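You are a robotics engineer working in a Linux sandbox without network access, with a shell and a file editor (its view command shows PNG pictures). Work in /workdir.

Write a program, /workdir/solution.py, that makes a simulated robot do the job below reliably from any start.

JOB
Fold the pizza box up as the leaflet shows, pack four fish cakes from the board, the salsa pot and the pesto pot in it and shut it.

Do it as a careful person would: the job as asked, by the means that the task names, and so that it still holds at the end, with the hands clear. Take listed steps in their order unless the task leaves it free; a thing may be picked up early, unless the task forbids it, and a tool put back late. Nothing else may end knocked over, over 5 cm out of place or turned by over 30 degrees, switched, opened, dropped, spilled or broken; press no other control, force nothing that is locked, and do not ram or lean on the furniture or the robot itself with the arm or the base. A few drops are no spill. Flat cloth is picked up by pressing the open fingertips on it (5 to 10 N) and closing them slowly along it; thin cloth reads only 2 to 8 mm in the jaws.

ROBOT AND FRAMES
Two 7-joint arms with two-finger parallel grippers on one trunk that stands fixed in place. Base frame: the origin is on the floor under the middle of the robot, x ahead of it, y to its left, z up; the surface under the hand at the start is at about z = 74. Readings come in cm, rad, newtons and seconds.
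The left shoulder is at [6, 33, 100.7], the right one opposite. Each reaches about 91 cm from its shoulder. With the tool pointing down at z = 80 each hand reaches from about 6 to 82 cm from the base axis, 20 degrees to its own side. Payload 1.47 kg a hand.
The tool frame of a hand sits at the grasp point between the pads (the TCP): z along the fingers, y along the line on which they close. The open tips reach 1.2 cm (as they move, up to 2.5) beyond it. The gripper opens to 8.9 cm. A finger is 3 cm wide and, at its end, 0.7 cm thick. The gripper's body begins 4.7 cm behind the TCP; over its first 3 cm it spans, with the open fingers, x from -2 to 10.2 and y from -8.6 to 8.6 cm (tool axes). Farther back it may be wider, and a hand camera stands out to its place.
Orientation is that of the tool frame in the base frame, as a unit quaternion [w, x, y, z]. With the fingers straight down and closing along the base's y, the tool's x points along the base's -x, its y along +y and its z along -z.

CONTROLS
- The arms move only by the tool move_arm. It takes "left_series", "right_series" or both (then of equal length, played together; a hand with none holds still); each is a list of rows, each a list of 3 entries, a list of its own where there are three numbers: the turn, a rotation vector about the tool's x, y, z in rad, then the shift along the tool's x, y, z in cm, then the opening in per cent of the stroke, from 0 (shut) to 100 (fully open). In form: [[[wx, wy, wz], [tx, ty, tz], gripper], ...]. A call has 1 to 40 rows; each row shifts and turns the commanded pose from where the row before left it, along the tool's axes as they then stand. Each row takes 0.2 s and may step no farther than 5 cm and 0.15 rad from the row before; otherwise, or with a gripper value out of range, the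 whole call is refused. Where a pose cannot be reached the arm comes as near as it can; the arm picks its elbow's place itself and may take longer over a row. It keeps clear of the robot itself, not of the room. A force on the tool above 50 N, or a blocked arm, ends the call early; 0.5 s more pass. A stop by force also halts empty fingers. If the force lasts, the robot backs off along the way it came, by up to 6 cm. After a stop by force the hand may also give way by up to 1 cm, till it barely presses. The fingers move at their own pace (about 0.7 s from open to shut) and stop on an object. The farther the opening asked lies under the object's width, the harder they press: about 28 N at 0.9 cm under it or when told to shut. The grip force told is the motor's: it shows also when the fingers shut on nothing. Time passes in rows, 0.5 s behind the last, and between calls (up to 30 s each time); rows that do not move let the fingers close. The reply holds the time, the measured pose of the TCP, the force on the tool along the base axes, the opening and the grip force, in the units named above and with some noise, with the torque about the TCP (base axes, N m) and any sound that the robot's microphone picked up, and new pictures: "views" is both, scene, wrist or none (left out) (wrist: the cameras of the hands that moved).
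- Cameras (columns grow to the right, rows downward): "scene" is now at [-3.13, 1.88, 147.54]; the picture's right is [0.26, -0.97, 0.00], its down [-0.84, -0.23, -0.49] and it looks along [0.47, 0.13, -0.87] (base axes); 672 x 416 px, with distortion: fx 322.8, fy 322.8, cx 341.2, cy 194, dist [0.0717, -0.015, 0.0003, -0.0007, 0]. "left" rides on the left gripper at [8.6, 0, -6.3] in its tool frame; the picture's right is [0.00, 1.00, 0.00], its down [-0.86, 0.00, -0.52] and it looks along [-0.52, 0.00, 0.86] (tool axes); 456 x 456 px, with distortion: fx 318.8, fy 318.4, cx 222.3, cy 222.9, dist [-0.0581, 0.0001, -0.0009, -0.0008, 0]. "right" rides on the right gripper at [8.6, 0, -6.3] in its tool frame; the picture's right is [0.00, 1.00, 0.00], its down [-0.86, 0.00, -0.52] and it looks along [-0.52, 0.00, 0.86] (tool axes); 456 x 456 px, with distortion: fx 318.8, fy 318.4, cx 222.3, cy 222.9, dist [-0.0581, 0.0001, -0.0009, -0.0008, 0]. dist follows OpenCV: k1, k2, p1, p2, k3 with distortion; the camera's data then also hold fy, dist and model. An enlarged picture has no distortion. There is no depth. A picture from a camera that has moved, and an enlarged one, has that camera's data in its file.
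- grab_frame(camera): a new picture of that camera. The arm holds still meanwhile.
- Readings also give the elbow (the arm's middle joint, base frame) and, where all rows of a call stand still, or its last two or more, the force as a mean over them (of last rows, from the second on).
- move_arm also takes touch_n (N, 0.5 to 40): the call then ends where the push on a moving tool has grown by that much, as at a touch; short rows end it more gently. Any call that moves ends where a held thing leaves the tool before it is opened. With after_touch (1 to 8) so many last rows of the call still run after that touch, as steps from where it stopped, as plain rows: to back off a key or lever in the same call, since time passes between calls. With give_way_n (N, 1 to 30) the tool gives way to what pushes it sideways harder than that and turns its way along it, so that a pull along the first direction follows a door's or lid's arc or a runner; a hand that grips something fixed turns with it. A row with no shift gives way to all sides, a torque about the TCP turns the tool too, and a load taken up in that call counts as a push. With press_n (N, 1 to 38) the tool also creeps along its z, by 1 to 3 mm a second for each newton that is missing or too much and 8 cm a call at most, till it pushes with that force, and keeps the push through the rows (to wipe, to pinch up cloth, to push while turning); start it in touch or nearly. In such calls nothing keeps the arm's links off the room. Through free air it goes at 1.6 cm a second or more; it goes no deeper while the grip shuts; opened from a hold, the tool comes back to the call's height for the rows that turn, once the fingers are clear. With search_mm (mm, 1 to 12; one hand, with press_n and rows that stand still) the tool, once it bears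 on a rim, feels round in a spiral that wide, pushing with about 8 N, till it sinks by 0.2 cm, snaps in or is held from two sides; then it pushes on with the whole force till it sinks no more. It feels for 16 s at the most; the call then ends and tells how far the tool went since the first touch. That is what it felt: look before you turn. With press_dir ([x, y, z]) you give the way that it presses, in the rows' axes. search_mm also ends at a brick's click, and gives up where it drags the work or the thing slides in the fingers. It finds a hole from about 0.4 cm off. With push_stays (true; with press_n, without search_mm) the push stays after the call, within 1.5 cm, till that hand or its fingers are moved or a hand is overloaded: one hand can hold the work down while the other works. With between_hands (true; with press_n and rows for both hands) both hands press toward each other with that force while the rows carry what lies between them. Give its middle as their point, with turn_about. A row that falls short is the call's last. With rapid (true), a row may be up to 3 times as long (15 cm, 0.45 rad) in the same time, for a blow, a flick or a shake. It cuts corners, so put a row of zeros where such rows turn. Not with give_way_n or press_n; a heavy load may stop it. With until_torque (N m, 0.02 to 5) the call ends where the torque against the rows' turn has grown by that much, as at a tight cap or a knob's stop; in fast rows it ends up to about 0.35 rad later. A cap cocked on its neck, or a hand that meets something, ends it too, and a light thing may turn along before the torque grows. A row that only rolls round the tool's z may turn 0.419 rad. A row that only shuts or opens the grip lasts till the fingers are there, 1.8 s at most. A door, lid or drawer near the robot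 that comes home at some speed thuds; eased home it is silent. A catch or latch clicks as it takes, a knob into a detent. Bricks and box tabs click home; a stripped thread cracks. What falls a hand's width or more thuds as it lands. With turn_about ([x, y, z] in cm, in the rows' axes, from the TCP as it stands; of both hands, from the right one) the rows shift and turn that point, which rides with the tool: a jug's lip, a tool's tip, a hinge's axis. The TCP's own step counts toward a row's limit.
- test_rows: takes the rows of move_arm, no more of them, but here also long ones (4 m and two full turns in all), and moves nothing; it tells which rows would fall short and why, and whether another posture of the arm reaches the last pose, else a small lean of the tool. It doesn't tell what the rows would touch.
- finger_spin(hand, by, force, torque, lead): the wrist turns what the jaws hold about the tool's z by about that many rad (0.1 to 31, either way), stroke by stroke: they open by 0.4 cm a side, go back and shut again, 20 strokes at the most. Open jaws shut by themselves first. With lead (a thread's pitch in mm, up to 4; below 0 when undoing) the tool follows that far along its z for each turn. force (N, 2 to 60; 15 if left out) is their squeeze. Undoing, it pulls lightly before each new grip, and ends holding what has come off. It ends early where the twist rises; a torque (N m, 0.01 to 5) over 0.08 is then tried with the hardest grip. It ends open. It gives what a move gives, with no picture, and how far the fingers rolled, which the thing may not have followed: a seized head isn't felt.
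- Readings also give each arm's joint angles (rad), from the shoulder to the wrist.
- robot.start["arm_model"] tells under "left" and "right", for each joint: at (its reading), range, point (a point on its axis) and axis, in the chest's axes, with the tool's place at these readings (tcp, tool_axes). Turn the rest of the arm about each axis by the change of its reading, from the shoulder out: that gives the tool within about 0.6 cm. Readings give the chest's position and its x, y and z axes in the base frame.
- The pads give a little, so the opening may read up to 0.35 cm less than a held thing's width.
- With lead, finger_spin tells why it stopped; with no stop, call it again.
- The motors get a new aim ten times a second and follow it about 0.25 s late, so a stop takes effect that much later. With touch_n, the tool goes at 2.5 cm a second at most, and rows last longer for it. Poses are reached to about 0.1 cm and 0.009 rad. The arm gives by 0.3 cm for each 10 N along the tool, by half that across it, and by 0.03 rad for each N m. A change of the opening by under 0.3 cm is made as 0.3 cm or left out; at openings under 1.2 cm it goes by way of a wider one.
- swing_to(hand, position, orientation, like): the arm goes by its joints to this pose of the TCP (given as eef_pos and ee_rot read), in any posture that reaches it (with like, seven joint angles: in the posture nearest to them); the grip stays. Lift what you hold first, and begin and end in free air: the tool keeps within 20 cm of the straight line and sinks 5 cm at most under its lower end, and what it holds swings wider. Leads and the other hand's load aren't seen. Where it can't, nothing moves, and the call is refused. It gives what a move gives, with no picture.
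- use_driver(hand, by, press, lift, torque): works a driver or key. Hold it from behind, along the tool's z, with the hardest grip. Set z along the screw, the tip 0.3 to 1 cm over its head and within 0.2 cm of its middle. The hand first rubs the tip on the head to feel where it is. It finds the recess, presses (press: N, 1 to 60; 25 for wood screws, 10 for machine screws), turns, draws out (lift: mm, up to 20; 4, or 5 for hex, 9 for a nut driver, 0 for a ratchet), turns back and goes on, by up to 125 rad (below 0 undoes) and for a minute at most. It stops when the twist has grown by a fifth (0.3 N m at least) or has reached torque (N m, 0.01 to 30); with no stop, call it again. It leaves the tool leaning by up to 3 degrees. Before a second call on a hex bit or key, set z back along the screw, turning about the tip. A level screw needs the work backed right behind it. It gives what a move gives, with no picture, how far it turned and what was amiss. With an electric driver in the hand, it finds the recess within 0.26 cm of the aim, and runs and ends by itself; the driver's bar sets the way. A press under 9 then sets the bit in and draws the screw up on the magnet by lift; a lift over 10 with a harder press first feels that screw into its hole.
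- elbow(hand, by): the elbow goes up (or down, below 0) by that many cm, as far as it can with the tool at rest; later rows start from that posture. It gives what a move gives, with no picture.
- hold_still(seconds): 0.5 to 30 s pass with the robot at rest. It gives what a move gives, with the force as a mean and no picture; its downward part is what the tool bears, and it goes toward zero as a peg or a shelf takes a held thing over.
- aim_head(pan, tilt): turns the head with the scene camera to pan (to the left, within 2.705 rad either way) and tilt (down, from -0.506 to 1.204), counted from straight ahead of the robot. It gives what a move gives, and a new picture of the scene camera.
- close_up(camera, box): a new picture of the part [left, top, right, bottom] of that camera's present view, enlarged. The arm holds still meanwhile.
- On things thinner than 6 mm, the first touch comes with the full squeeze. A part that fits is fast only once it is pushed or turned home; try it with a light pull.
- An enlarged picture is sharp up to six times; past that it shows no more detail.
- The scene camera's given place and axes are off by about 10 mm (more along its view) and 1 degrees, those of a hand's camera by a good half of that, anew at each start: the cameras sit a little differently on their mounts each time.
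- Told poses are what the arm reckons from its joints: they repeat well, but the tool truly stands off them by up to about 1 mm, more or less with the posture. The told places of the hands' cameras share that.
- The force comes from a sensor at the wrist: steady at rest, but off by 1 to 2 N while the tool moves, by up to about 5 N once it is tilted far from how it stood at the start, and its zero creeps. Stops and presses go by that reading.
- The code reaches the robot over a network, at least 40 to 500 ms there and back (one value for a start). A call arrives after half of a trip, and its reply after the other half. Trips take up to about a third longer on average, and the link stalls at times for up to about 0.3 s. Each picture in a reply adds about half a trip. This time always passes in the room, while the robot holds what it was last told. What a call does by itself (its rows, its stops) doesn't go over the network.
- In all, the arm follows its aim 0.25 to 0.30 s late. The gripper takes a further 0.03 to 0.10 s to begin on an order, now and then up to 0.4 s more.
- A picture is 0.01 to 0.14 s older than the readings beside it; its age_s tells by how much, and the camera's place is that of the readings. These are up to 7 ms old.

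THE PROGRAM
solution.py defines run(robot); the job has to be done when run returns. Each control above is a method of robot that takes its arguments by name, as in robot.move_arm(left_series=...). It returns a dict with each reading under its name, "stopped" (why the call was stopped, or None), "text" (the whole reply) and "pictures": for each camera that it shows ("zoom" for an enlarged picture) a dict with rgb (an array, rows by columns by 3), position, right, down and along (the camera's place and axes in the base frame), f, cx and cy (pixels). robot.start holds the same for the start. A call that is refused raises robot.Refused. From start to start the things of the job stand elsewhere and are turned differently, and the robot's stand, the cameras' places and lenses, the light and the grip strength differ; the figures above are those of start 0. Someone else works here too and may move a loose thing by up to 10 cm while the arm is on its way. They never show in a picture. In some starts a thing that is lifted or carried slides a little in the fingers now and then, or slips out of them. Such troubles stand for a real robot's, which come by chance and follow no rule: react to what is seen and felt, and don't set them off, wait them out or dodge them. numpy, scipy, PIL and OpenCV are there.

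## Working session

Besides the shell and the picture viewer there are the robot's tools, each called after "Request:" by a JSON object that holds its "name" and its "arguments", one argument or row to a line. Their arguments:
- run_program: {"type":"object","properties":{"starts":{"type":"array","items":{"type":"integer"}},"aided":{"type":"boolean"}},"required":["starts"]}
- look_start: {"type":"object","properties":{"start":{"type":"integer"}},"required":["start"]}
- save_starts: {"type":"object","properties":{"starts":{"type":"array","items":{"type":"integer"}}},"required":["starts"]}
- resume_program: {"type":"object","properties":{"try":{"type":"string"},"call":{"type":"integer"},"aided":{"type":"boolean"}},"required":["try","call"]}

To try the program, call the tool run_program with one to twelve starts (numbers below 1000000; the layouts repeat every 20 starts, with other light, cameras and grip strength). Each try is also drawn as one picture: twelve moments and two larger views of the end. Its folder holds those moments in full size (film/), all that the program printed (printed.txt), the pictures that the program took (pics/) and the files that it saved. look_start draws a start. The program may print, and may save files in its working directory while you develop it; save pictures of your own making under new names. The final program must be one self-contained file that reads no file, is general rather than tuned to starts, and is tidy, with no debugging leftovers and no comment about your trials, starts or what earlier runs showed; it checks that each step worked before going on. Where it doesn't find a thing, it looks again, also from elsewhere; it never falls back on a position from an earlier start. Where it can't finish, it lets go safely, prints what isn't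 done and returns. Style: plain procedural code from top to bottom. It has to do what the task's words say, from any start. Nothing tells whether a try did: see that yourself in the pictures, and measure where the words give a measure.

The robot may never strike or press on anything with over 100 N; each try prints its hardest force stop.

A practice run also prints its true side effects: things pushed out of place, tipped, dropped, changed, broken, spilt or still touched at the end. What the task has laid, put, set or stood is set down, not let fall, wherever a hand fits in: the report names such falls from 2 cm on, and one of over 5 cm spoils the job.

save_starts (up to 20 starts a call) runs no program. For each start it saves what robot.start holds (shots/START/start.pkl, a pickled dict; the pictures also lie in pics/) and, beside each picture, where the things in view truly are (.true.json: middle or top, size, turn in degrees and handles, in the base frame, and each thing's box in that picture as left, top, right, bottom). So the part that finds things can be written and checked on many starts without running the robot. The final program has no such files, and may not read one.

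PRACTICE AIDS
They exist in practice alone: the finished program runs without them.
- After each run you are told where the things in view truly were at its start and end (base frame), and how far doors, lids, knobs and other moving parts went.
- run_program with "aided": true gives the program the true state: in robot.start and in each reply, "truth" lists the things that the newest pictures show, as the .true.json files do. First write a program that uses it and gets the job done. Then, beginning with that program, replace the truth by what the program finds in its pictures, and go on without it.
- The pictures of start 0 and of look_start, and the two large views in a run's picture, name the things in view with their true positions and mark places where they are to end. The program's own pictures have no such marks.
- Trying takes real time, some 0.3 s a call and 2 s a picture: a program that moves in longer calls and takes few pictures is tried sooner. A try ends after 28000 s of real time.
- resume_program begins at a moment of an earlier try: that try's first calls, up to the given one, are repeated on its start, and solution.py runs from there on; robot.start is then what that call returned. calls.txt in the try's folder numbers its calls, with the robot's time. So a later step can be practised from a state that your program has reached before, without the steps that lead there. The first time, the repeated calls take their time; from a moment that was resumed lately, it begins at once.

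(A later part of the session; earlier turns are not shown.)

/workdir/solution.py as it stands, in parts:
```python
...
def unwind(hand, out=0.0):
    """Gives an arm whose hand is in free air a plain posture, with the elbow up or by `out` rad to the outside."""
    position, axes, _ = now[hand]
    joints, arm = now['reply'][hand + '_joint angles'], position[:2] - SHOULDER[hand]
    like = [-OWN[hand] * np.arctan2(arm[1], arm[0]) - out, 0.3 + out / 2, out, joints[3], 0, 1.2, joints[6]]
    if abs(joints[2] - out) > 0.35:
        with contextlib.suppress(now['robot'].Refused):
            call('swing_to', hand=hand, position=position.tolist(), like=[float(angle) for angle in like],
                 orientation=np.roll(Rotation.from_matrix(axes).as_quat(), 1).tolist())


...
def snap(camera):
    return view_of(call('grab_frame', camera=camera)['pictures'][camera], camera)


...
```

View /workdir/pics/m129.png

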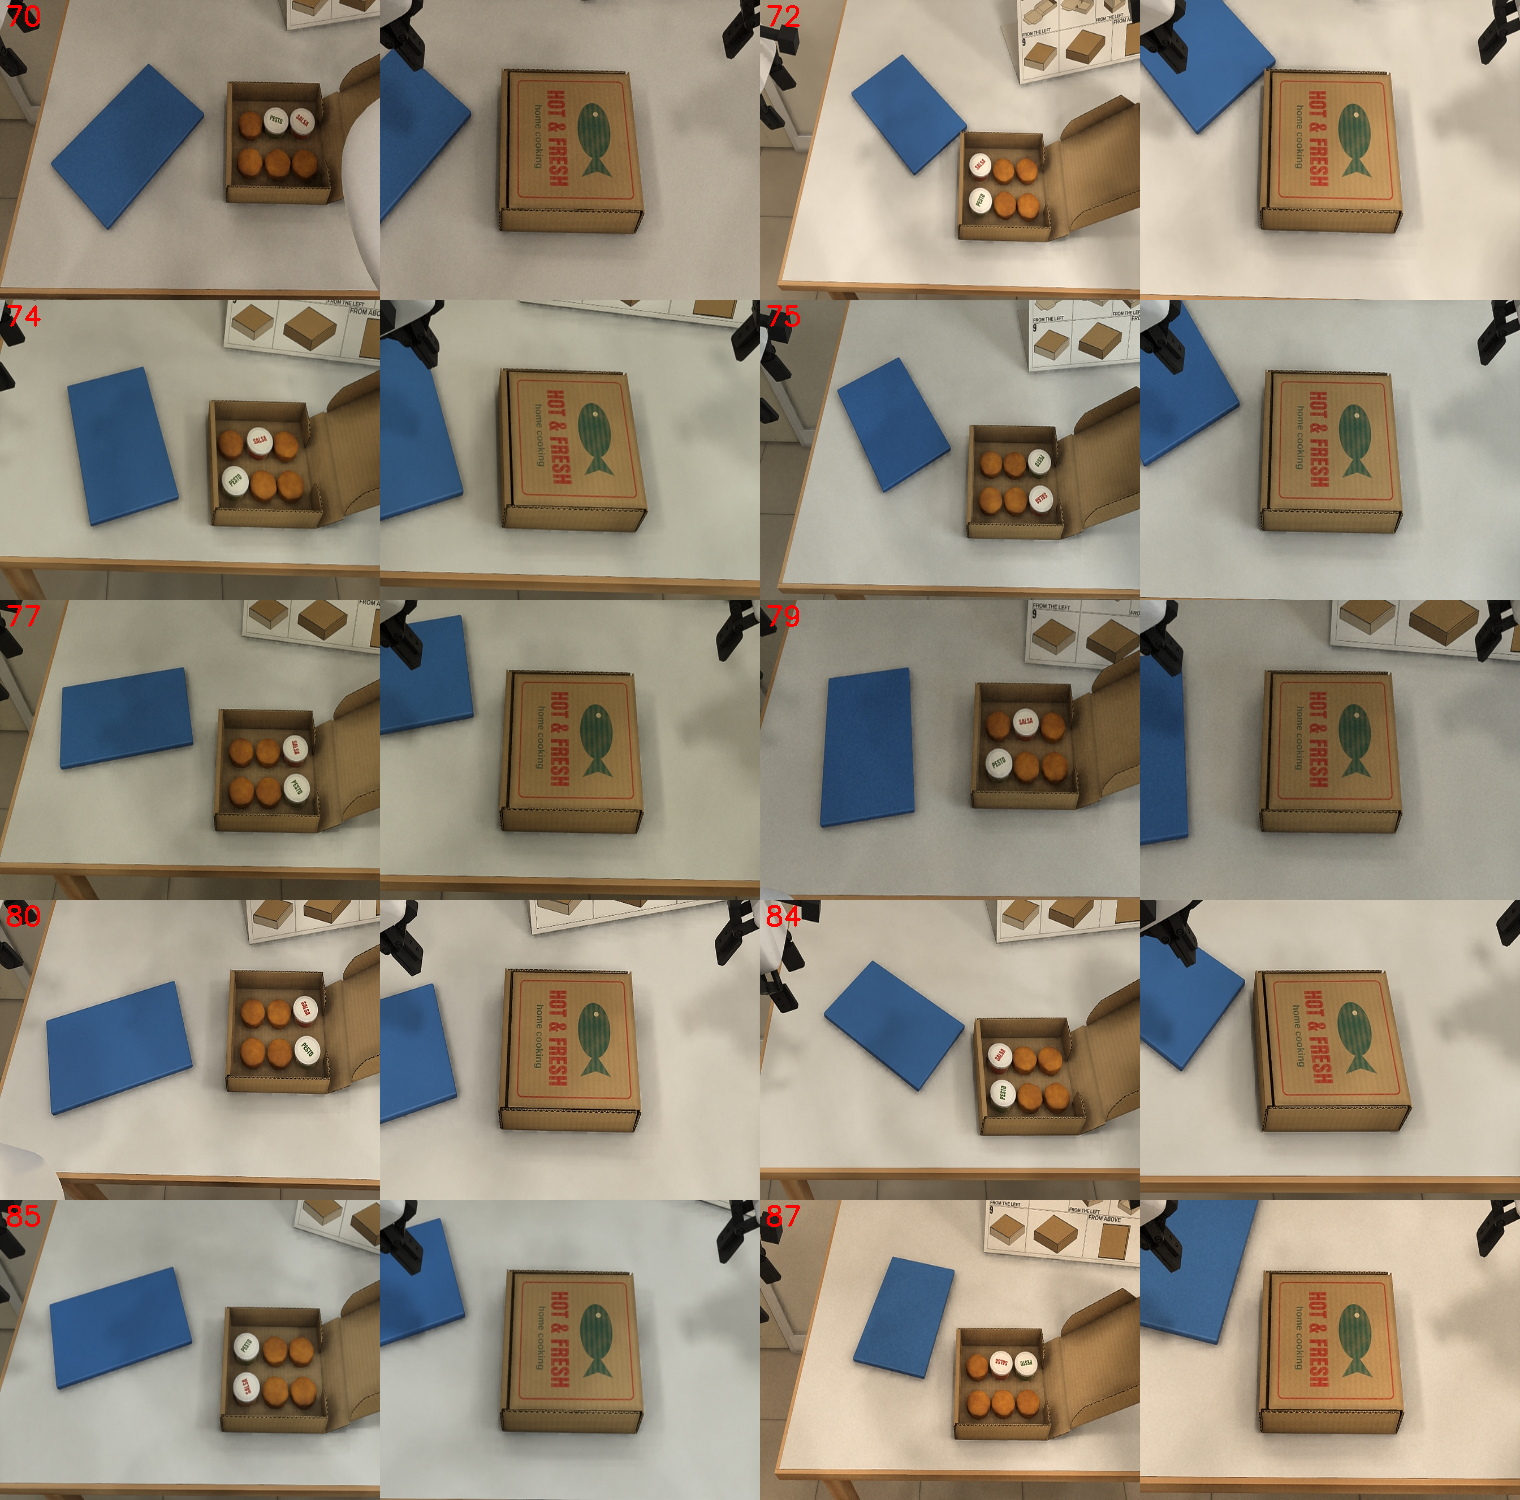

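```bash
cd /workdir && cat mt.py; ls runs | tail -15; ls -d runs/129* | head -20
```

```text
import glob,cv2,numpy as np,sys
rows=[]
for d in sorted(glob.glob('runs/%s_*'%sys.argv[1])):
    z=sorted(glob.glob(d+'/pics/*zoom.png'))
    im=np.concatenate([cv2.resize(cv2.imread(f),(380,300)) for f in (z[-3],z[-1])],1); cv2.putText(im,d.split('start')[1],(5,25),0,0.9,(0,0,255),2); rows.append(im)
rows+=[rows[0]*0]*(len(rows)%2)
cv2.imwrite('pics/m%s.png'%sys.argv[1],np.concatenate([np.concatenate(rows[i:i+2],1) for i in range(0,len(rows),2)],0))
124_start69
125_start60
126_start60
127_start60
128_start60
129_start70
129_start72
129_start74
129_start75
129_start77
129_start79
129_start80
129_start84
129_start85
129_start87
runs/129_start70
runs/129_start72
runs/129_start74
runs/129_start75
runs/129_start77
runs/129_start79
runs/129_start80
runs/129_start84
runs/129_start85
runs/129_start87
```

```bash
cd /workdir && for d in runs/129_*; do echo "== $d $(wc -l < $d/calls.txt)"; cat $d/printed.txt; done; ls runs/129_start70; head -5 runs/129_start70/calls.txt | cut -c1-250; grep -n -i "stop\|thud\|left the\|leaves" runs/129_start87/calls.txt | cut -c1-250 | head -60
```

```text
== runs/129_start70 399
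The box is folded, packed and shut.
== runs/129_start72 377
The box is folded, packed and shut.
== runs/129_start74 386
The box is folded, packed and shut.
== runs/129_start75 384
The box is folded, packed and shut.
== runs/129_start77 366
The box is folded, packed and shut.
== runs/129_start79 366
The box is folded, packed and shut.
== runs/129_start80 359
The box is folded, packed and shut.
== runs/129_start84 365
The box is folded, packed and shut.
== runs/129_start85 369
The box is folded, packed and shut.
== runs/129_start87 362
The box is folded, packed and shut.
calls.txt
film
film.png
pics
printed.txt
solution.py
1 7.4 s move_arm
2 8.7 s aim_head
3 13.2 s move_arm
4 13.5 s close_up
5 16.2 s move_arm
```

```bash
cd /workdir && grep -n "^def " solution.py; sed -n '/^def pack/,/^def shut/p' solution.py | head -220
```

```text
45:def vec(*values):
49:def turn(axis, degrees):
53:def cos(degrees):
57:def sin(degrees):
61:def wrap(degrees, period=360):
65:def set_box(x, y, yaw):
69:def to_world(points, box=None):
74:def to_box(points, box=None):
79:def tool(camera, lean_x=0, lean_y=0):
84:def facing(hand, lean_x=0, lean=0):
89:def tip_depth(width):
94:def tip_offset(axes, width, finger):
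100:def at(point, axes, width=0.0, finger=None, rear=0, box=None):
110:def least_rear(hand, *waypoints, least=0, reach=62.5):
122:def other(hand):
126:def measured(hand):
131:def opening(hand):
135:def tip(hand):
141:def beyond(hand, waypoint):
146:def force(hand):
152:def shifted(hand, by, width=None):
160:def call(control, **arguments):
168:def take_measured(hand):
172:def stations(start, waypoints, step, swing):
184:def rows_of(start, poses):
190:def move(ways, step=4.0, swing=0.14, settle=0, carrying=False, **options):
232:def lag(hand, pose):
236:def held_back(hand, pose, most):
241:def bear(wanted, within=2.5, tries=5):
264:def travel(goals, again=True, **options):
297:def unwind(hand, out=0.0):
308:def rise(height, *hands):
314:def begin(robot):
323:def ear(side, end):
327:def panel_list():
358:def edge_samples():
377:def slabs(folds):
391:def sample_points(corners, samples):
398:def view_of(picture, camera):
419:def lens(view, mount=None):
426:def project(view, points, mount=None):
434:def on_level(view, pixels, height):
441:def pick(image, pixels):
447:def from_above(view, image, middle, reach, cell, height=0.0):
455:def arm_mask(view):
480:def snap(camera):
484:def enlarged(points, margin):
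495:def rough_box(view, folds, near, reach, turns):
513:def match_outline(view, folds, box, mount, reach):
548:def fit_box(views, folds, box, loose=(), cameras=()):
578:def share(hits, *names):
584:def look():
601:def find_board(view):
611:def find_table_edge(view):
621:def find_items(view, middle, reach):
647:def gap_to(polygon, points):
653:def clear_of_board(box, corners, gap):
663:def blank_place():
669:def look_round(view):
677:def survey():
692:def press_down(spots, newtons, beside=None):
723:def drag_blank():
736:def calibrate():
757:def lay_out():
773:def hold(hand, x, y, lean_x, lean=18, beside=None):
778:def fold_panel(hand, name, wide, along, over):
838:def fold_ear(hand, side, end):
869:def ears_out(hand, end):
878:def fold_ears(hand, end):
890:def fold_sides():
900:def fold_front_ears():
905:def fold_front_wall():
911:def crease_wall_top():
934:def roll_inner_wall():
973:def fold_back_ears():
1004:def box_spot(place):
1009:def near(spot, other_spot):
1013:def item_pose(spot, height, width, rear, camera=ACROSS):
1018:def items_below(place, height):
1026:def look_down(kind, place):
1040:def follow_box():
1048:def stand_back():
1053:def all_items():
1066:def room_at(spot, others):
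1073:def room_for_fingers(spot, foot, width, camera, others):
1088:def grip_force():
1096:def take(kind, pose, foot, wide):
1109:def carry(slot, heights, rear, others):
1133:def pack_item(kind, place, later, taken, failed):
1178:def pack():
1205:def tipped(point, angle):
1211:def fold_back_wall():
1239:def set_tray_down():
1258:def fold_wings_and_flap():
1274:def lid_point(lid, radius, off):
1279:def fold_lid_over():
1323:def shut_lid():
1350:def let_go():
1361:def run(robot):
def pack_item(kind, place, later, taken, failed):
    """Takes an item to a free slot and notes that in `taken`, or a grip that fails in `failed`. True if it worked."""
    place, neighbours = look_down(kind, place)
    if place is None:
        return False
    spot, off_board, others = box_spot(place), gap_to(now['board'], [place]), []
    for seen in taken + neighbours + later:
        if not any(near(seen, known) for known in others + [spot]):
            others.append(seen)
    inside = np.abs(spot).max() < HALF
    foot, wide = (CARD, 5.9) if inside else (BOARD if off_board < 2 else 0, 6.6)

    def merit(bearing):
        tries = sum(near(spot, before) and abs(bearing - used) < 25 for before, used in failed)
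        return min(room_for_fingers(spot, foot, wide, bearing, others), 0.5) - 1.5 * tries

    camera = max(sorted(range(-120, 60, 15), key=lambda bearing: abs(bearing - ACROSS)), key=merit)
    slot = next((slot for slot in SLOTS + SPARE_SLOTS if room_at(slot, others) > 0.3), None)
    if inside and (slot is None or merit(camera) < 0 or np.linalg.norm(slot - spot) < 0.3):
        taken.append(spot)
        return True
    if slot is None:
        raise Trouble(f'there is no room for the {kind}')
    rear = least_rear('left', item_pose(spot, 6, 5, 0, camera), item_pose(slot, 6, 5, 0), least=0 if inside else 15)
    held = take(kind, lambda height, width: item_pose(spot, height, width, rear, camera), foot, wide)
    if held:
        follow_box()
        spot = tip('left')[:2]
        if camera != ACROSS or 0 < off_board < 2:
            heights, bearings = (5, 7, 7), np.linspace(camera, ACROSS, 12)
            move({'left': [item_pose(spot, 7, now['left'][2], rear, bearing) for bearing in bearings]}, step=2)
        elif all(room_at(point, others) > 0.25 for point in np.linspace(spot, slot, 30)):
            heights = 1.5, 6, BOARD + 0.9
        else:
            heights = 3.6, 6, BOARD + 3.3
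        held = carry(slot, heights, rear, others)
    else:
        failed.append((spot, camera))
    move({'left': [shifted('left', (0, 0, 0), max(5.6, now['left'][2]))]}, settle=2)
    rise(7, 'left')
    if held:
        taken.append(slot)
    return held


def pack():
    """Packs what lies outside, and looks again, until all six items are seen in the box."""
    def order(item):
        """What lies in the box comes first, then the nearest things; what could not be gripped comes last."""
        spot = box_spot(item[1])
        return np.abs(spot).max() > HALF, sum(near(spot, before) for before, _ in failed), np.linalg.norm(spot)

    stand_back()
    look()
    taken, failed = [], []
    for attempt in range(14):
        items = sorted(all_items(), key=order)
        waiting = [(kind, place) for kind, place, _ in items if not any(near(box_spot(place), spot) for spot in taken)]
        if len(items) == len(CONTENTS):
            taken = [spot for spot in taken if any(near(box_spot(place), spot) for _, place, _ in items)]
            if not waiting:
                return
        for number, (kind, place) in enumerate(waiting, 1):
            if not pack_item(kind, place, [box_spot(later) for _, later in waiting[number:]], taken, failed):
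                break
        stand_back()
        follow_box()
    raise Trouble('not everything is in the box')


# ---------------------------------------------------------------- folding the lid

def tipped(point, angle):
    """A point of the tray when that is tipped up by `angle` about the back crease."""
    pivot = vec(0, -HALF, CARD / 2)
    return pivot + turn('x', angle) @ (np.asarray(point, float) - pivot)


def fold_back_wall():
    """With the lid held flat, tips the tray up until the back wall stands square to its floor."""
    face, rear = HALF + 0.6, 0

    def pose(angle, outward):
        return at(tipped((0, face + outward, 3.6), angle), tool(0, 0, np.interp(angle, (0, 90), (42, 15))), rear=rear)

    travel({'right': at((2.5, -24, 14), facing('right', 25, 18))})
    unwind('right', 1)
    hold('right', 2.5, -24, 25)
    move({'left': [(*now['left'][:2], 4)] * 3})
    rise(10, 'left')
    look()
    rear = least_rear('left', pose(90, 0), pose(60, 0))
    travel({'left': at((0, face + 3, 10), tool(0, 0, 42), rear=rear)})
    move({'left': [pose(0, 2.5), pose(0, 0.5)]})
    move({'left': [pose(0, -0.3)]}, step=0.5, settle=2)
    if not bear({'left': (None, 8, None)}, within=2):
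        raise Trouble('the finger does not bear on the front wall')
    face += beyond('left', pose(0, 0))[1]
    move({'left': [pose(a, -0.35) for a in (3, 8, 15, 22, 30, 38, 45, 52, 60, 68, 75, 80, 85, 90)]}, step=1.5, settle=2)
    call('hold_still', seconds=5)
    move({'left': [pose(a, -0.3) for a in (82, 75, 68, 60, 52, 45, 38)]}, step=1.5, settle=2)
    move({'left': [pose(38, 0.4), pose(38, 4)]}, step=0.7, settle=2)
    now['folds']['floor'] = 35
    move({'left': [shifted('left', (0, 0, 3))]})


def set_tray_down():
    """The right hand takes the lid by its far wing and lets it rise until the tray stands on the table."""
    def pose(angle, width, back=0.0):
        axes = turn('x', -angle) @ tool(-90, 0, -15)
        return at(tipped((9.0, -21.5, 1.9), -angle) - axes[:, 2] * back, axes, width)

    travel({'right': pose(0, 4, 7)})
    move({'right': [pose(0, 4), pose(0, 0.9)]})
    move({'right': [(*now['right'][:2], 0)]}, settle=2)
    move({'left': [shifted('left', by) for by in ((0, 0, 5), (-4, 4, 11), (-4, 12, 20))]})
    travel({'left': at((0, 18, 22), facing('left', 0, 18))})
    move({'right': [pose(a, 0) for a in (5, 10, 16, 22, 28, 34, 39)]}, step=1.2, settle=2)
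    move({'right': [(*now['right'][:2], 3.5)] * 3})
    move({'right': [pose(39, 3.5, 8)]})
    move({'right': [shifted('right', (0, -15, 8))]})
    del now['folds']['floor']
    now['folds']['back wall'] = 38


def fold_wings_and_flap():
    """With the lid still flat on the table, each hand in turn holds it while the other folds."""
    travel({'left': at((-10, -6, 19), facing('left', -3, 10), 4)})
    look()
    fold_panel('left', 'near wing', 3.98, -24, 158)
    hold('left', -3.5, -20, -20, 32)
    rise(9, 'right')
    fold_panel('right', 'far wing', 3.98, -21.5, 158)
    move({'right': [shifted('right', (0, -10, 1))]})
    fold_panel('right', 'flap', 4.0, -2, 97)
    look()
    set_tray_down()


# ---------------------------------------------------------------- shutting the box

def lid_point(lid, radius, off):
    """A point `off` over the middle plane of the lid, when that is turned by `lid` degrees from upright."""
    return vec(0, -HALF, 4.95) + radius * vec(0, sin(lid), cos(lid)) + off * vec(0, -cos(lid), sin(lid))


def fold_lid_over():
    """The right hand folds the lid over and backs the box; the left tucks the flap in and presses the lid home."""
    def front(y, z, lean=50):
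        return at((0, y, z), tool(0, 0, lean))

    def on_flap(lid, flap, lean, off=0.0):
        point = lid_point(lid, 18.35, 0) + 2.5 * vec(0, sin(lid + flap), cos(lid + flap))
        point[1] -= np.interp(flap, (57, 80, 100), (0, 0.5, 0.7))
        return at(point + (0.2 + off) * vec(0, -cos(lid + flap), sin(lid + flap)), tool(0, 0, lean))

    def behind(point, lean, width=0.0):
        return at(point, tool(0, 0, -lean), width, (0, 1, 0))

    def astride(lid):
        """One fingertip on the lid, the other on the back wall."""
        top = lid_point(lid, 7.3 + (lid - 68) * 0.035, 0.2)
        return behind(top, np.degrees(np.arccos((top[1] + 9.85) / 8.3)), 8.3)

    rise(12, 'left')
    travel({'left': front(16, 12), 'right': behind((0, -42, 24), 50)})
    look()
    travel({'left': front(14, 10), 'right': behind((0, -42, 14), 50)})
    move({'left': [front(13, 4), front(10.3, 4)], 'right': [behind((0, -38, 3.2), 55)]}, step=3)
    move({'right': [behind((0, -23, 3.2), 58)]})
    move({'right': [behind(tipped((0, -HALF - 12, -0.4), -a), 62) for a in (35, 50, 62, 74, 83, 90)]},
         step=1.5, settle=2)
    move({'right': [behind(lid_point(a, 7.3, 0.3), np.interp(a, (0, 30, 68), (62, 55, 18)))
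                    for a in (8, 16, 24, 32, 40, 48, 56, 62, 68)]}, step=1, swing=0.08, settle=2)
    move({'right': [behind(lid_point(68, 7.3, 0.2), 17, width) for width in (1.5, 3, 4.5, 6, 7.2, 8.3, 8.3)]
          + [astride(68)]}, swing=0.07, settle=2)
    move({'left': [front(15, 5), front(15, 12), on_flap(68, 57, 50, 2)]})
    move({'left': [on_flap(68, flap, 55) for flap in (60, 75, 88, 100)]}, step=0.5, settle=2)
    move({'left': [on_flap(lid, 100, 58) for lid in (72, 76, 79)]}, step=0.5, settle=2)
    move({'right': [astride(77), astride(81)]}, step=0.6, swing=0.06, settle=2)
    move({'left': [shifted('left', (0, 2, 0.5))]}, step=0.6, settle=2)
    move({'left': [front(11, 10, 35), front(6, 10, 30), front(6, 7.5, 30)]})
    move({'left': [front(6, 5.25, 30)]}, step=0.4, settle=2)
    move({'left': [shifted('left', -beyond('left', front(6, 5.2, 30)))]}, step=0.4, settle=2)
    call('hold_still', seconds=5)
    move({'right': [shifted('right', (0, -0.5, 1.5)), shifted('right', (0, -4, 8))]}, step=1)
    move({'left': [front(6, 7, 30)]}, step=1)
    move({'left': [front(20, 18, 30)], 'right': [shifted('right', (0, -12, 6))]})


def shut_lid():
```

```bash
cd /workdir && for s in 70 74 75 72 80 87; do echo "== $s"; awk '$4!="move_arm"{printf "%s:%s ", $1, $4}' runs/129_start$s/calls.txt | sed 's/close_up/Z/g; s/grab_frame/G/g; s/hold_still/H/g; s/aim_head/A/g; s/test_rows/T/g; s/swing_to/S/g'; echo; ls runs/129_start$s/pics/*.png | wc -l; done; ls runs/129_start70/pics/*.png | xargs -n1 basename | tr '\n' ' '; sed -n 1085,1132p solution.py
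```

```text
== 70
2:A 4:Z 7:Z 11:Z 12:G 13:G 15:G 17:G 19:G 21:Z 22:G 24:Z 28:Z 52:H 56:Z 60:Z 78:H 82:Z 86:Z 102:G 105:Z 109:Z 131:H 133:Z 136:H 151:Z 157:Z 164:H 172:H 175:G 177:S 179:Z 183:Z 186:Z 193:H 198:Z 212:H 215:Z 220:Z 246:H 259:H 261:Z 272:S 273:Z 274:Z 276:G 278:G 284:H 285:H 286:Z 291:G 297:H 298:H 299:Z 304:G 306:G 312:H 313:H 314:Z 319:G 325:H 326:H 327:Z 332:G 338:H 339:H 340:Z 345:G 351:H 352:H 353:Z 355:H 356:H 359:Z 360:Z 362:G 368:H 369:H 370:Z 376:Z 377:Z 379:Z 395:H 399:Z 
58
== 74
2:S 3:S 4:A 6:Z 10:Z 14:Z 15:G 16:G 18:G 20:G 22:G 24:Z 25:G 27:Z 31:Z 34:Z 36:Z 41:Z 63:H 67:Z 71:Z 92:H 96:Z 100:Z 116:G 119:Z 123:Z 141:H 143:Z 146:H 161:Z 167:Z 174:H 182:H 185:G 187:S 189:Z 193:Z 196:Z 202:H 207:Z 222:H 225:Z 230:Z 249:H 263:H 265:Z 276:S 277:Z 278:Z 280:G 286:H 287:H 288:Z 293:G 299:H 300:H 301:Z 306:G 308:G 314:H 315:H 316:Z 321:G 327:H 328:H 329:Z 334:G 340:H 341:H 342:Z 348:G 350:G 356:H 357:H 358:Z 363:Z 364:Z 366:Z 382:H 386:Z 
57
== 75
2:S 3:A 5:Z 9:Z 13:Z 14:G 15:G 17:G 19:G 21:G 23:Z 24:G 26:Z 29:Z 32:Z 34:Z 38:Z 56:H 60:Z 64:Z 88:H 92:Z 96:Z 112:G 115:Z 119:Z 134:H 136:Z 139:H 152:Z 158:Z 165:H 173:H 176:G 178:S 180:Z 184:Z 187:Z 194:H 199:Z 220:H 223:Z 228:Z 246:H 259:H 261:Z 272:S 273:Z 274:Z 276:G 278:G 284:H 285:H 286:Z 291:G 293:G 299:H 300:H 301:Z 306:G 312:H 313:H 314:Z 319:G 325:H 326:H 327:Z 332:G 339:H 340:H 341:H 342:Z 347:G 353:H 354:H 355:Z 361:Z 362:Z 364:Z 380:H 384:Z 
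57
== 72
2:S 3:S 4:A 6:Z 10:Z 14:Z 15:G 16:G 18:G 20:G 22:G 24:Z 25:G 27:Z 30:Z 33:Z 35:Z 41:Z 59:H 63:Z 67:Z 87:H 91:Z 95:Z 111:G 114:Z 118:Z 133:H 135:Z 138:H 151:Z 157:Z 164:H 172:H 175:G 177:S 179:Z 183:Z 186:Z 193:H 198:Z 211:H 214:Z 219:Z 240:H 253:H 255:Z 266:S 267:Z 268:Z 270:G 276:H 277:H 278:Z 283:G 289:H 290:H 291:Z 296:G 302:H 303:H 304:Z 309:G 316:H 317:H 318:Z 323:G 325:G 331:H 332:H 333:Z 338:G 340:G 346:H 347:H 348:Z 354:Z 355:Z 357:Z 373:H 377:Z 
57
== 80
2:A 4:Z 7:Z 11:Z 12:G 13:G 15:G 17:G 19:G 21:Z 22:G 24:Z 27:Z 30:Z 32:Z 36:Z 56:H 60:Z 64:Z 77:H 81:Z 85:Z 101:G 104:Z 108:Z 122:H 124:Z 127:H 142:Z 148:Z 155:H 163:H 166:G 168:S 170:Z 174:Z 177:Z 183:H 188:Z 202:H 205:Z 210:Z 229:H 242:H 244:Z 255:Z 256:Z 258:G 264:H 265:H 266:Z 271:G 277:H 278:H 279:Z 284:G 290:H 291:H 292:Z 297:G 303:H 304:H 305:Z 310:G 316:H 317:H 318:Z 323:G 329:H 330:H 331:Z 336:S 337:Z 338:Z 340:Z 355:H 359:Z 
55
== 87
2:S 3:A 5:Z 10:Z 14:Z 15:G 16:G 18:G 20:G 22:G 24:Z 25:G 27:Z 31:Z 51:H 55:Z 59:Z 73:H 77:Z 81:Z 97:G 100:Z 104:Z 115:H 117:Z 120:H 139:Z 145:Z 152:H 160:H 163:G 165:S 167:Z 171:Z 174:Z 180:H 185:Z 200:H 203:Z 208:Z 229:H 242:H 244:Z 255:Z 256:Z 258:G 264:H 265:H 266:Z 271:G 277:H 278:H 279:Z 284:G 286:G 292:H 293:H 294:Z 299:G 305:H 306:H 307:Z 312:G 318:H 319:H 320:Z 325:G 331:H 332:H 333:Z 338:S 339:Z 340:Z 342:Z 358:H 362:Z 
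53
000_left.png 000_right.png 000_scene.png 003_scene.png 005_zoom.png 009_zoom.png 014_zoom.png 015_left.png 016_right.png 019_right.png 021_right.png 024_right.png 027_zoom.png 028_scene.png 030_zoom.png 035_zoom.png 072_zoom.png 077_zoom.png 105_zoom.png 109_zoom.png 129_left.png 132_zoom.png 137_zoom.png 164_zoom.png 185_zoom.png 191_zoom.png 212_right.png 216_zoom.png 220_zoom.png 223_zoom.png 237_zoom.png 256_zoom.png 261_zoom.png 305_zoom.png 318_zoom.png 319_zoom.png 321_left.png 323_left.png 332_zoom.png 337_left.png 345_zoom.png 351_left.png 353_left.png 361_zoom.png 367_left.png 375_zoom.png 380_left.png 389_zoom.png 394_left.png 402_zoom.png 409_zoom.png 410_zoom.png 412_left.png 420_zoom.png 427_zoom.png 428_zoom.png 430_zoom.png 451_zoom.png     return min(gaps)


def grip_force():
    """The left hand's grip force, once the jaws have come to rest."""
    readings = [(now['reply']['left_finger_force'], opening('left'))]
    while len(readings) < 12 and (len(readings) < 3 or any(np.ptp(readings[-3:], axis=0) > (1.6, 0.1))):
        readings.append((call('hold_still', seconds=0.5)['left_finger_force'], opening('left')))
    return np.mean(readings[-3:], axis=0)[0]


def take(kind, pose, foot, wide):
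    """Comes down round an item and grips it, a fish cake very lightly. False if nothing is held."""
    travel({'left': pose(6, wide)})
    move({'left': [pose(foot + 3.2, wide)]})
    if move({'left': [pose(foot, wide)]}, step=0.5, touch_n=4):
        move({'left': [pose(foot, 5.4)]})
        for width in (4.4, 4.08) if kind == CAKE else (4.8, 4.45):
            move({'left': [pose(foot, width)]}, settle=3)
            if grip_force() > (0.8 if kind == CAKE else 2.6):
                return True
    return False


def carry(slot, heights, rear, others):
    """Carries the held item to `slot` at its `heights` in the tray, over the wall and outside. True if it got there.

    An item that is felt to slide in the fingers is set down on the board instead, where that is nearer."""
    rests = [(spot, BOARD) for spot in np.linspace(tip('left')[:2], slot, 40)
             if gap_to(now['board'], to_world([(*spot, 0)])) < -RADIUS and room_at(spot, others) > 0.25]
    goal, foot, sag = slot, CARD, 0
    for attempt in range(8):
        start, width = tip('left')[:2], now['left'][2]
        length = np.linalg.norm(goal - start)
        line = np.linspace(start, goal, int(length / 1.2) + 2 if length > 0.7 else 0)
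        outward = np.maximum(np.abs(line[:, 0]), line[:, 1])
        way = list(zip(line, np.interp(outward, (4.2, 5.4, 14.5, 18), np.repeat(heights, (1, 2, 1))) + sag))
        way += [(goal, foot + height) for height in (0.8, 0.3, 0)]
        poses = [item_pose(spot, height, width, rear) for spot, height in way]
        if move({'left': poses}, step=2, settle=2, carrying=True):
            return foot == CARD and now['reply']['left_finger_force'] > 0.3
        if grip_force() < 0.3:
            break
        goal, foot = min(rests + [(slot, CARD)], key=lambda rest: np.linalg.norm(rest[0] - tip('left')[:2]))
        sag = 1
    return False
```

```bash
cd /workdir && sed -n 343,378p runs/129_start70/calls.txt | tr '\n' ';'; python3 - <<'E'
import cv2,numpy as np
d='runs/129_start70/pics/'
n=['394_left','402_zoom','409_zoom','410_zoom','412_left','420_zoom','427_zoom','428_zoom']
ims=[]
for f in n:
    im=cv2.resize(cv2.imread(d+f+'.png'),(480,400)); cv2.putText(im,f,(5,25),0,0.8,(0,0,255),2); ims.append(im)
cv2.imwrite('pics/s70.png',np.concatenate([np.concatenate(ims[:4],1),np.concatenate(ims[4:],1)],0))
E
```

```text
343 696.3 s move_arm;344 699.3 s move_arm;345 699.6 s grab_frame;346 701.0 s move_arm;347 702.1 s move_arm;348 704.3 s move_arm;349 705.3 s move_arm;350 707.0 s move_arm;351 708.3 s hold_still;352 709.6 s hold_still;353 709.9 s close_up;354 715.0 s move_arm;355 716.2 s hold_still;356 717.5 s hold_still;357 719.2 s move_arm;358 721.4 s move_arm;359 721.7 s close_up;360 722.3 s close_up;361 725.1 s move_arm;362 725.4 s grab_frame;363 730.7 s move_arm;364 731.7 s move_arm;365 734.0 s move_arm;366 735.6 s move_arm;367 737.2 s move_arm;368 738.5 s hold_still;369 739.8 s hold_still;370 740.1 s close_up;371 746.5 s move_arm;372 751.1 s move_arm;373 752.8 s move_arm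;374 754.2 s move_arm;375 756.8 s move_arm;376 757.1 s close_up;377 757.6 s close_up;378 763.1 s move_arm;
```

View /workdir/pics/s70.png

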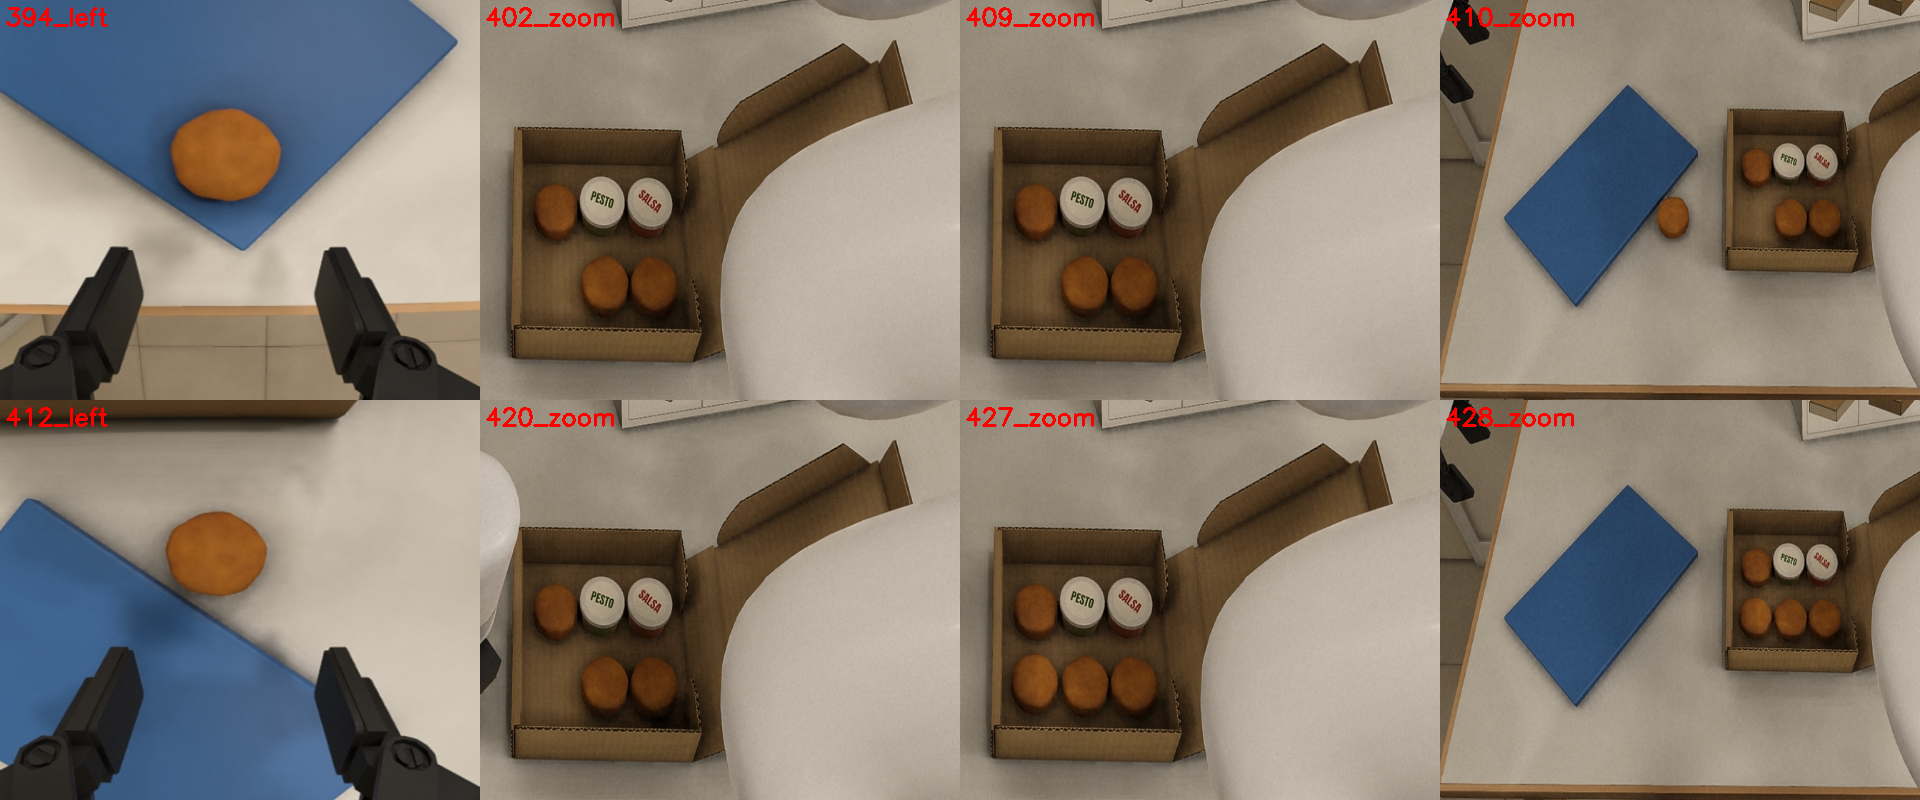

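```bash
cd /workdir && python3 -m py_compile solution.py && echo compiles; cmp solution.py runs/129_start70/solution.py && echo "same as tried"; grep -n -i "truth\|open(\|imwrite\|imread\|pickle\|debug\|np.save\|np.load" solution.py; grep -n "print(" solution.py; sed -n 1,20p solution.py; sed -n '1323,1370p' solution.py
```

```text
compiles
same as tried
1358:        print(f'The hands could not be raised: {trouble}')
1368:            print(f'Stopped: {trouble}. Not done:', '; '.join(words for words, _ in STEPS[number:]))
1370:    print('The box is folded, packed and shut.')
"""Folds a pizza box with two arms, packs four fish cakes and two pots in it and shuts it. Lengths are in cm."""
import contextlib
import re

import cv2
import numpy as np
from scipy.optimize import least_squares
from scipy.spatial.transform import Rotation

HANDS = ('left', 'right')
STROKE = 8.89                       # the jaws' full opening
FINGER = 3.2                        # a finger's width
SHOULDER = {'left': (6.0, 33.0), 'right': (6.0, -33.0)}
HAND_CAMERA = (8.6, 0.0, -6.3)      # in the tool frame
CHEST = 100.7                       # the shoulders' height
GIVE = np.array([0.05, 0.05, 0.035])   # cm by which an arm yields to each newton
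OWN = {'left': 1, 'right': -1}      # the side (in y) on which each arm stands

# The box frame has its origin on the table under the middle of the box's floor,
# Y toward the front wall (the robot's left) and X toward the far side wall.
def shut_lid():
    """Folds the lid over until the box, with the hands clear of it, has the outline of a shut one."""
    shut = dict.fromkeys(now['folds'].keys() | {'lid'}, 90)
    for attempt in range(3):
        fold_lid_over()
        view = enlarged(to_world(np.concatenate(slabs(shut))), 8)
        _, angles, _, hits = fit_box([view], shut, now['box'], ['back wall', 'lid'])
        if share(hits) > 0.75 and share(hits, 'back wall') > 0.5 and angles['back wall'] + angles['lid'] > 175:
            return
        now['folds'].update({'back wall': 53, 'lid': 54})
    raise Trouble('the lid does not stay shut')


# ---------------------------------------------------------------- the job

STEPS = [('lay the blank out', lay_out),
         ('fold the side walls up', fold_sides),
         ('fold the front ears in', fold_front_ears),
         ('fold the front wall up', fold_front_wall),
         ('roll the inner wall into its slots', roll_inner_wall),
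         ('fold the back ears in', fold_back_ears),
         ('fold the back wall up', fold_back_wall),
         ('fold the wings and the flap in', fold_wings_and_flap),
         ('pack the box', pack),
         ('shut the box', shut_lid)]


def let_go():
    """Opens whatever grips and takes both hands up and apart, clear of the work."""
    try:
        for hand in HANDS:
            take_measured(hand)
        move({hand: [(*now[hand][:2], min(opening(hand) + 1.2, STROKE))] * 3 for hand in HANDS})
        move({hand: [shifted(hand, (0, 0, 6)), shifted(hand, (0, 10 * OWN[hand], 16))] for hand in HANDS}, step=2)
    except (Trouble, now['robot'].Refused) as trouble:
        print(f'The hands could not be raised: {trouble}')


def run(robot):
    begin(robot)
    for number, (_, step) in enumerate(STEPS):
        try:
            step()
        except (Trouble, robot.Refused) as trouble:
            let_go()
            print(f'Stopped: {trouble}. Not done:', '; '.join(words for words, _ in STEPS[number:]))
            return
    print('The box is folded, packed and shut.')
```

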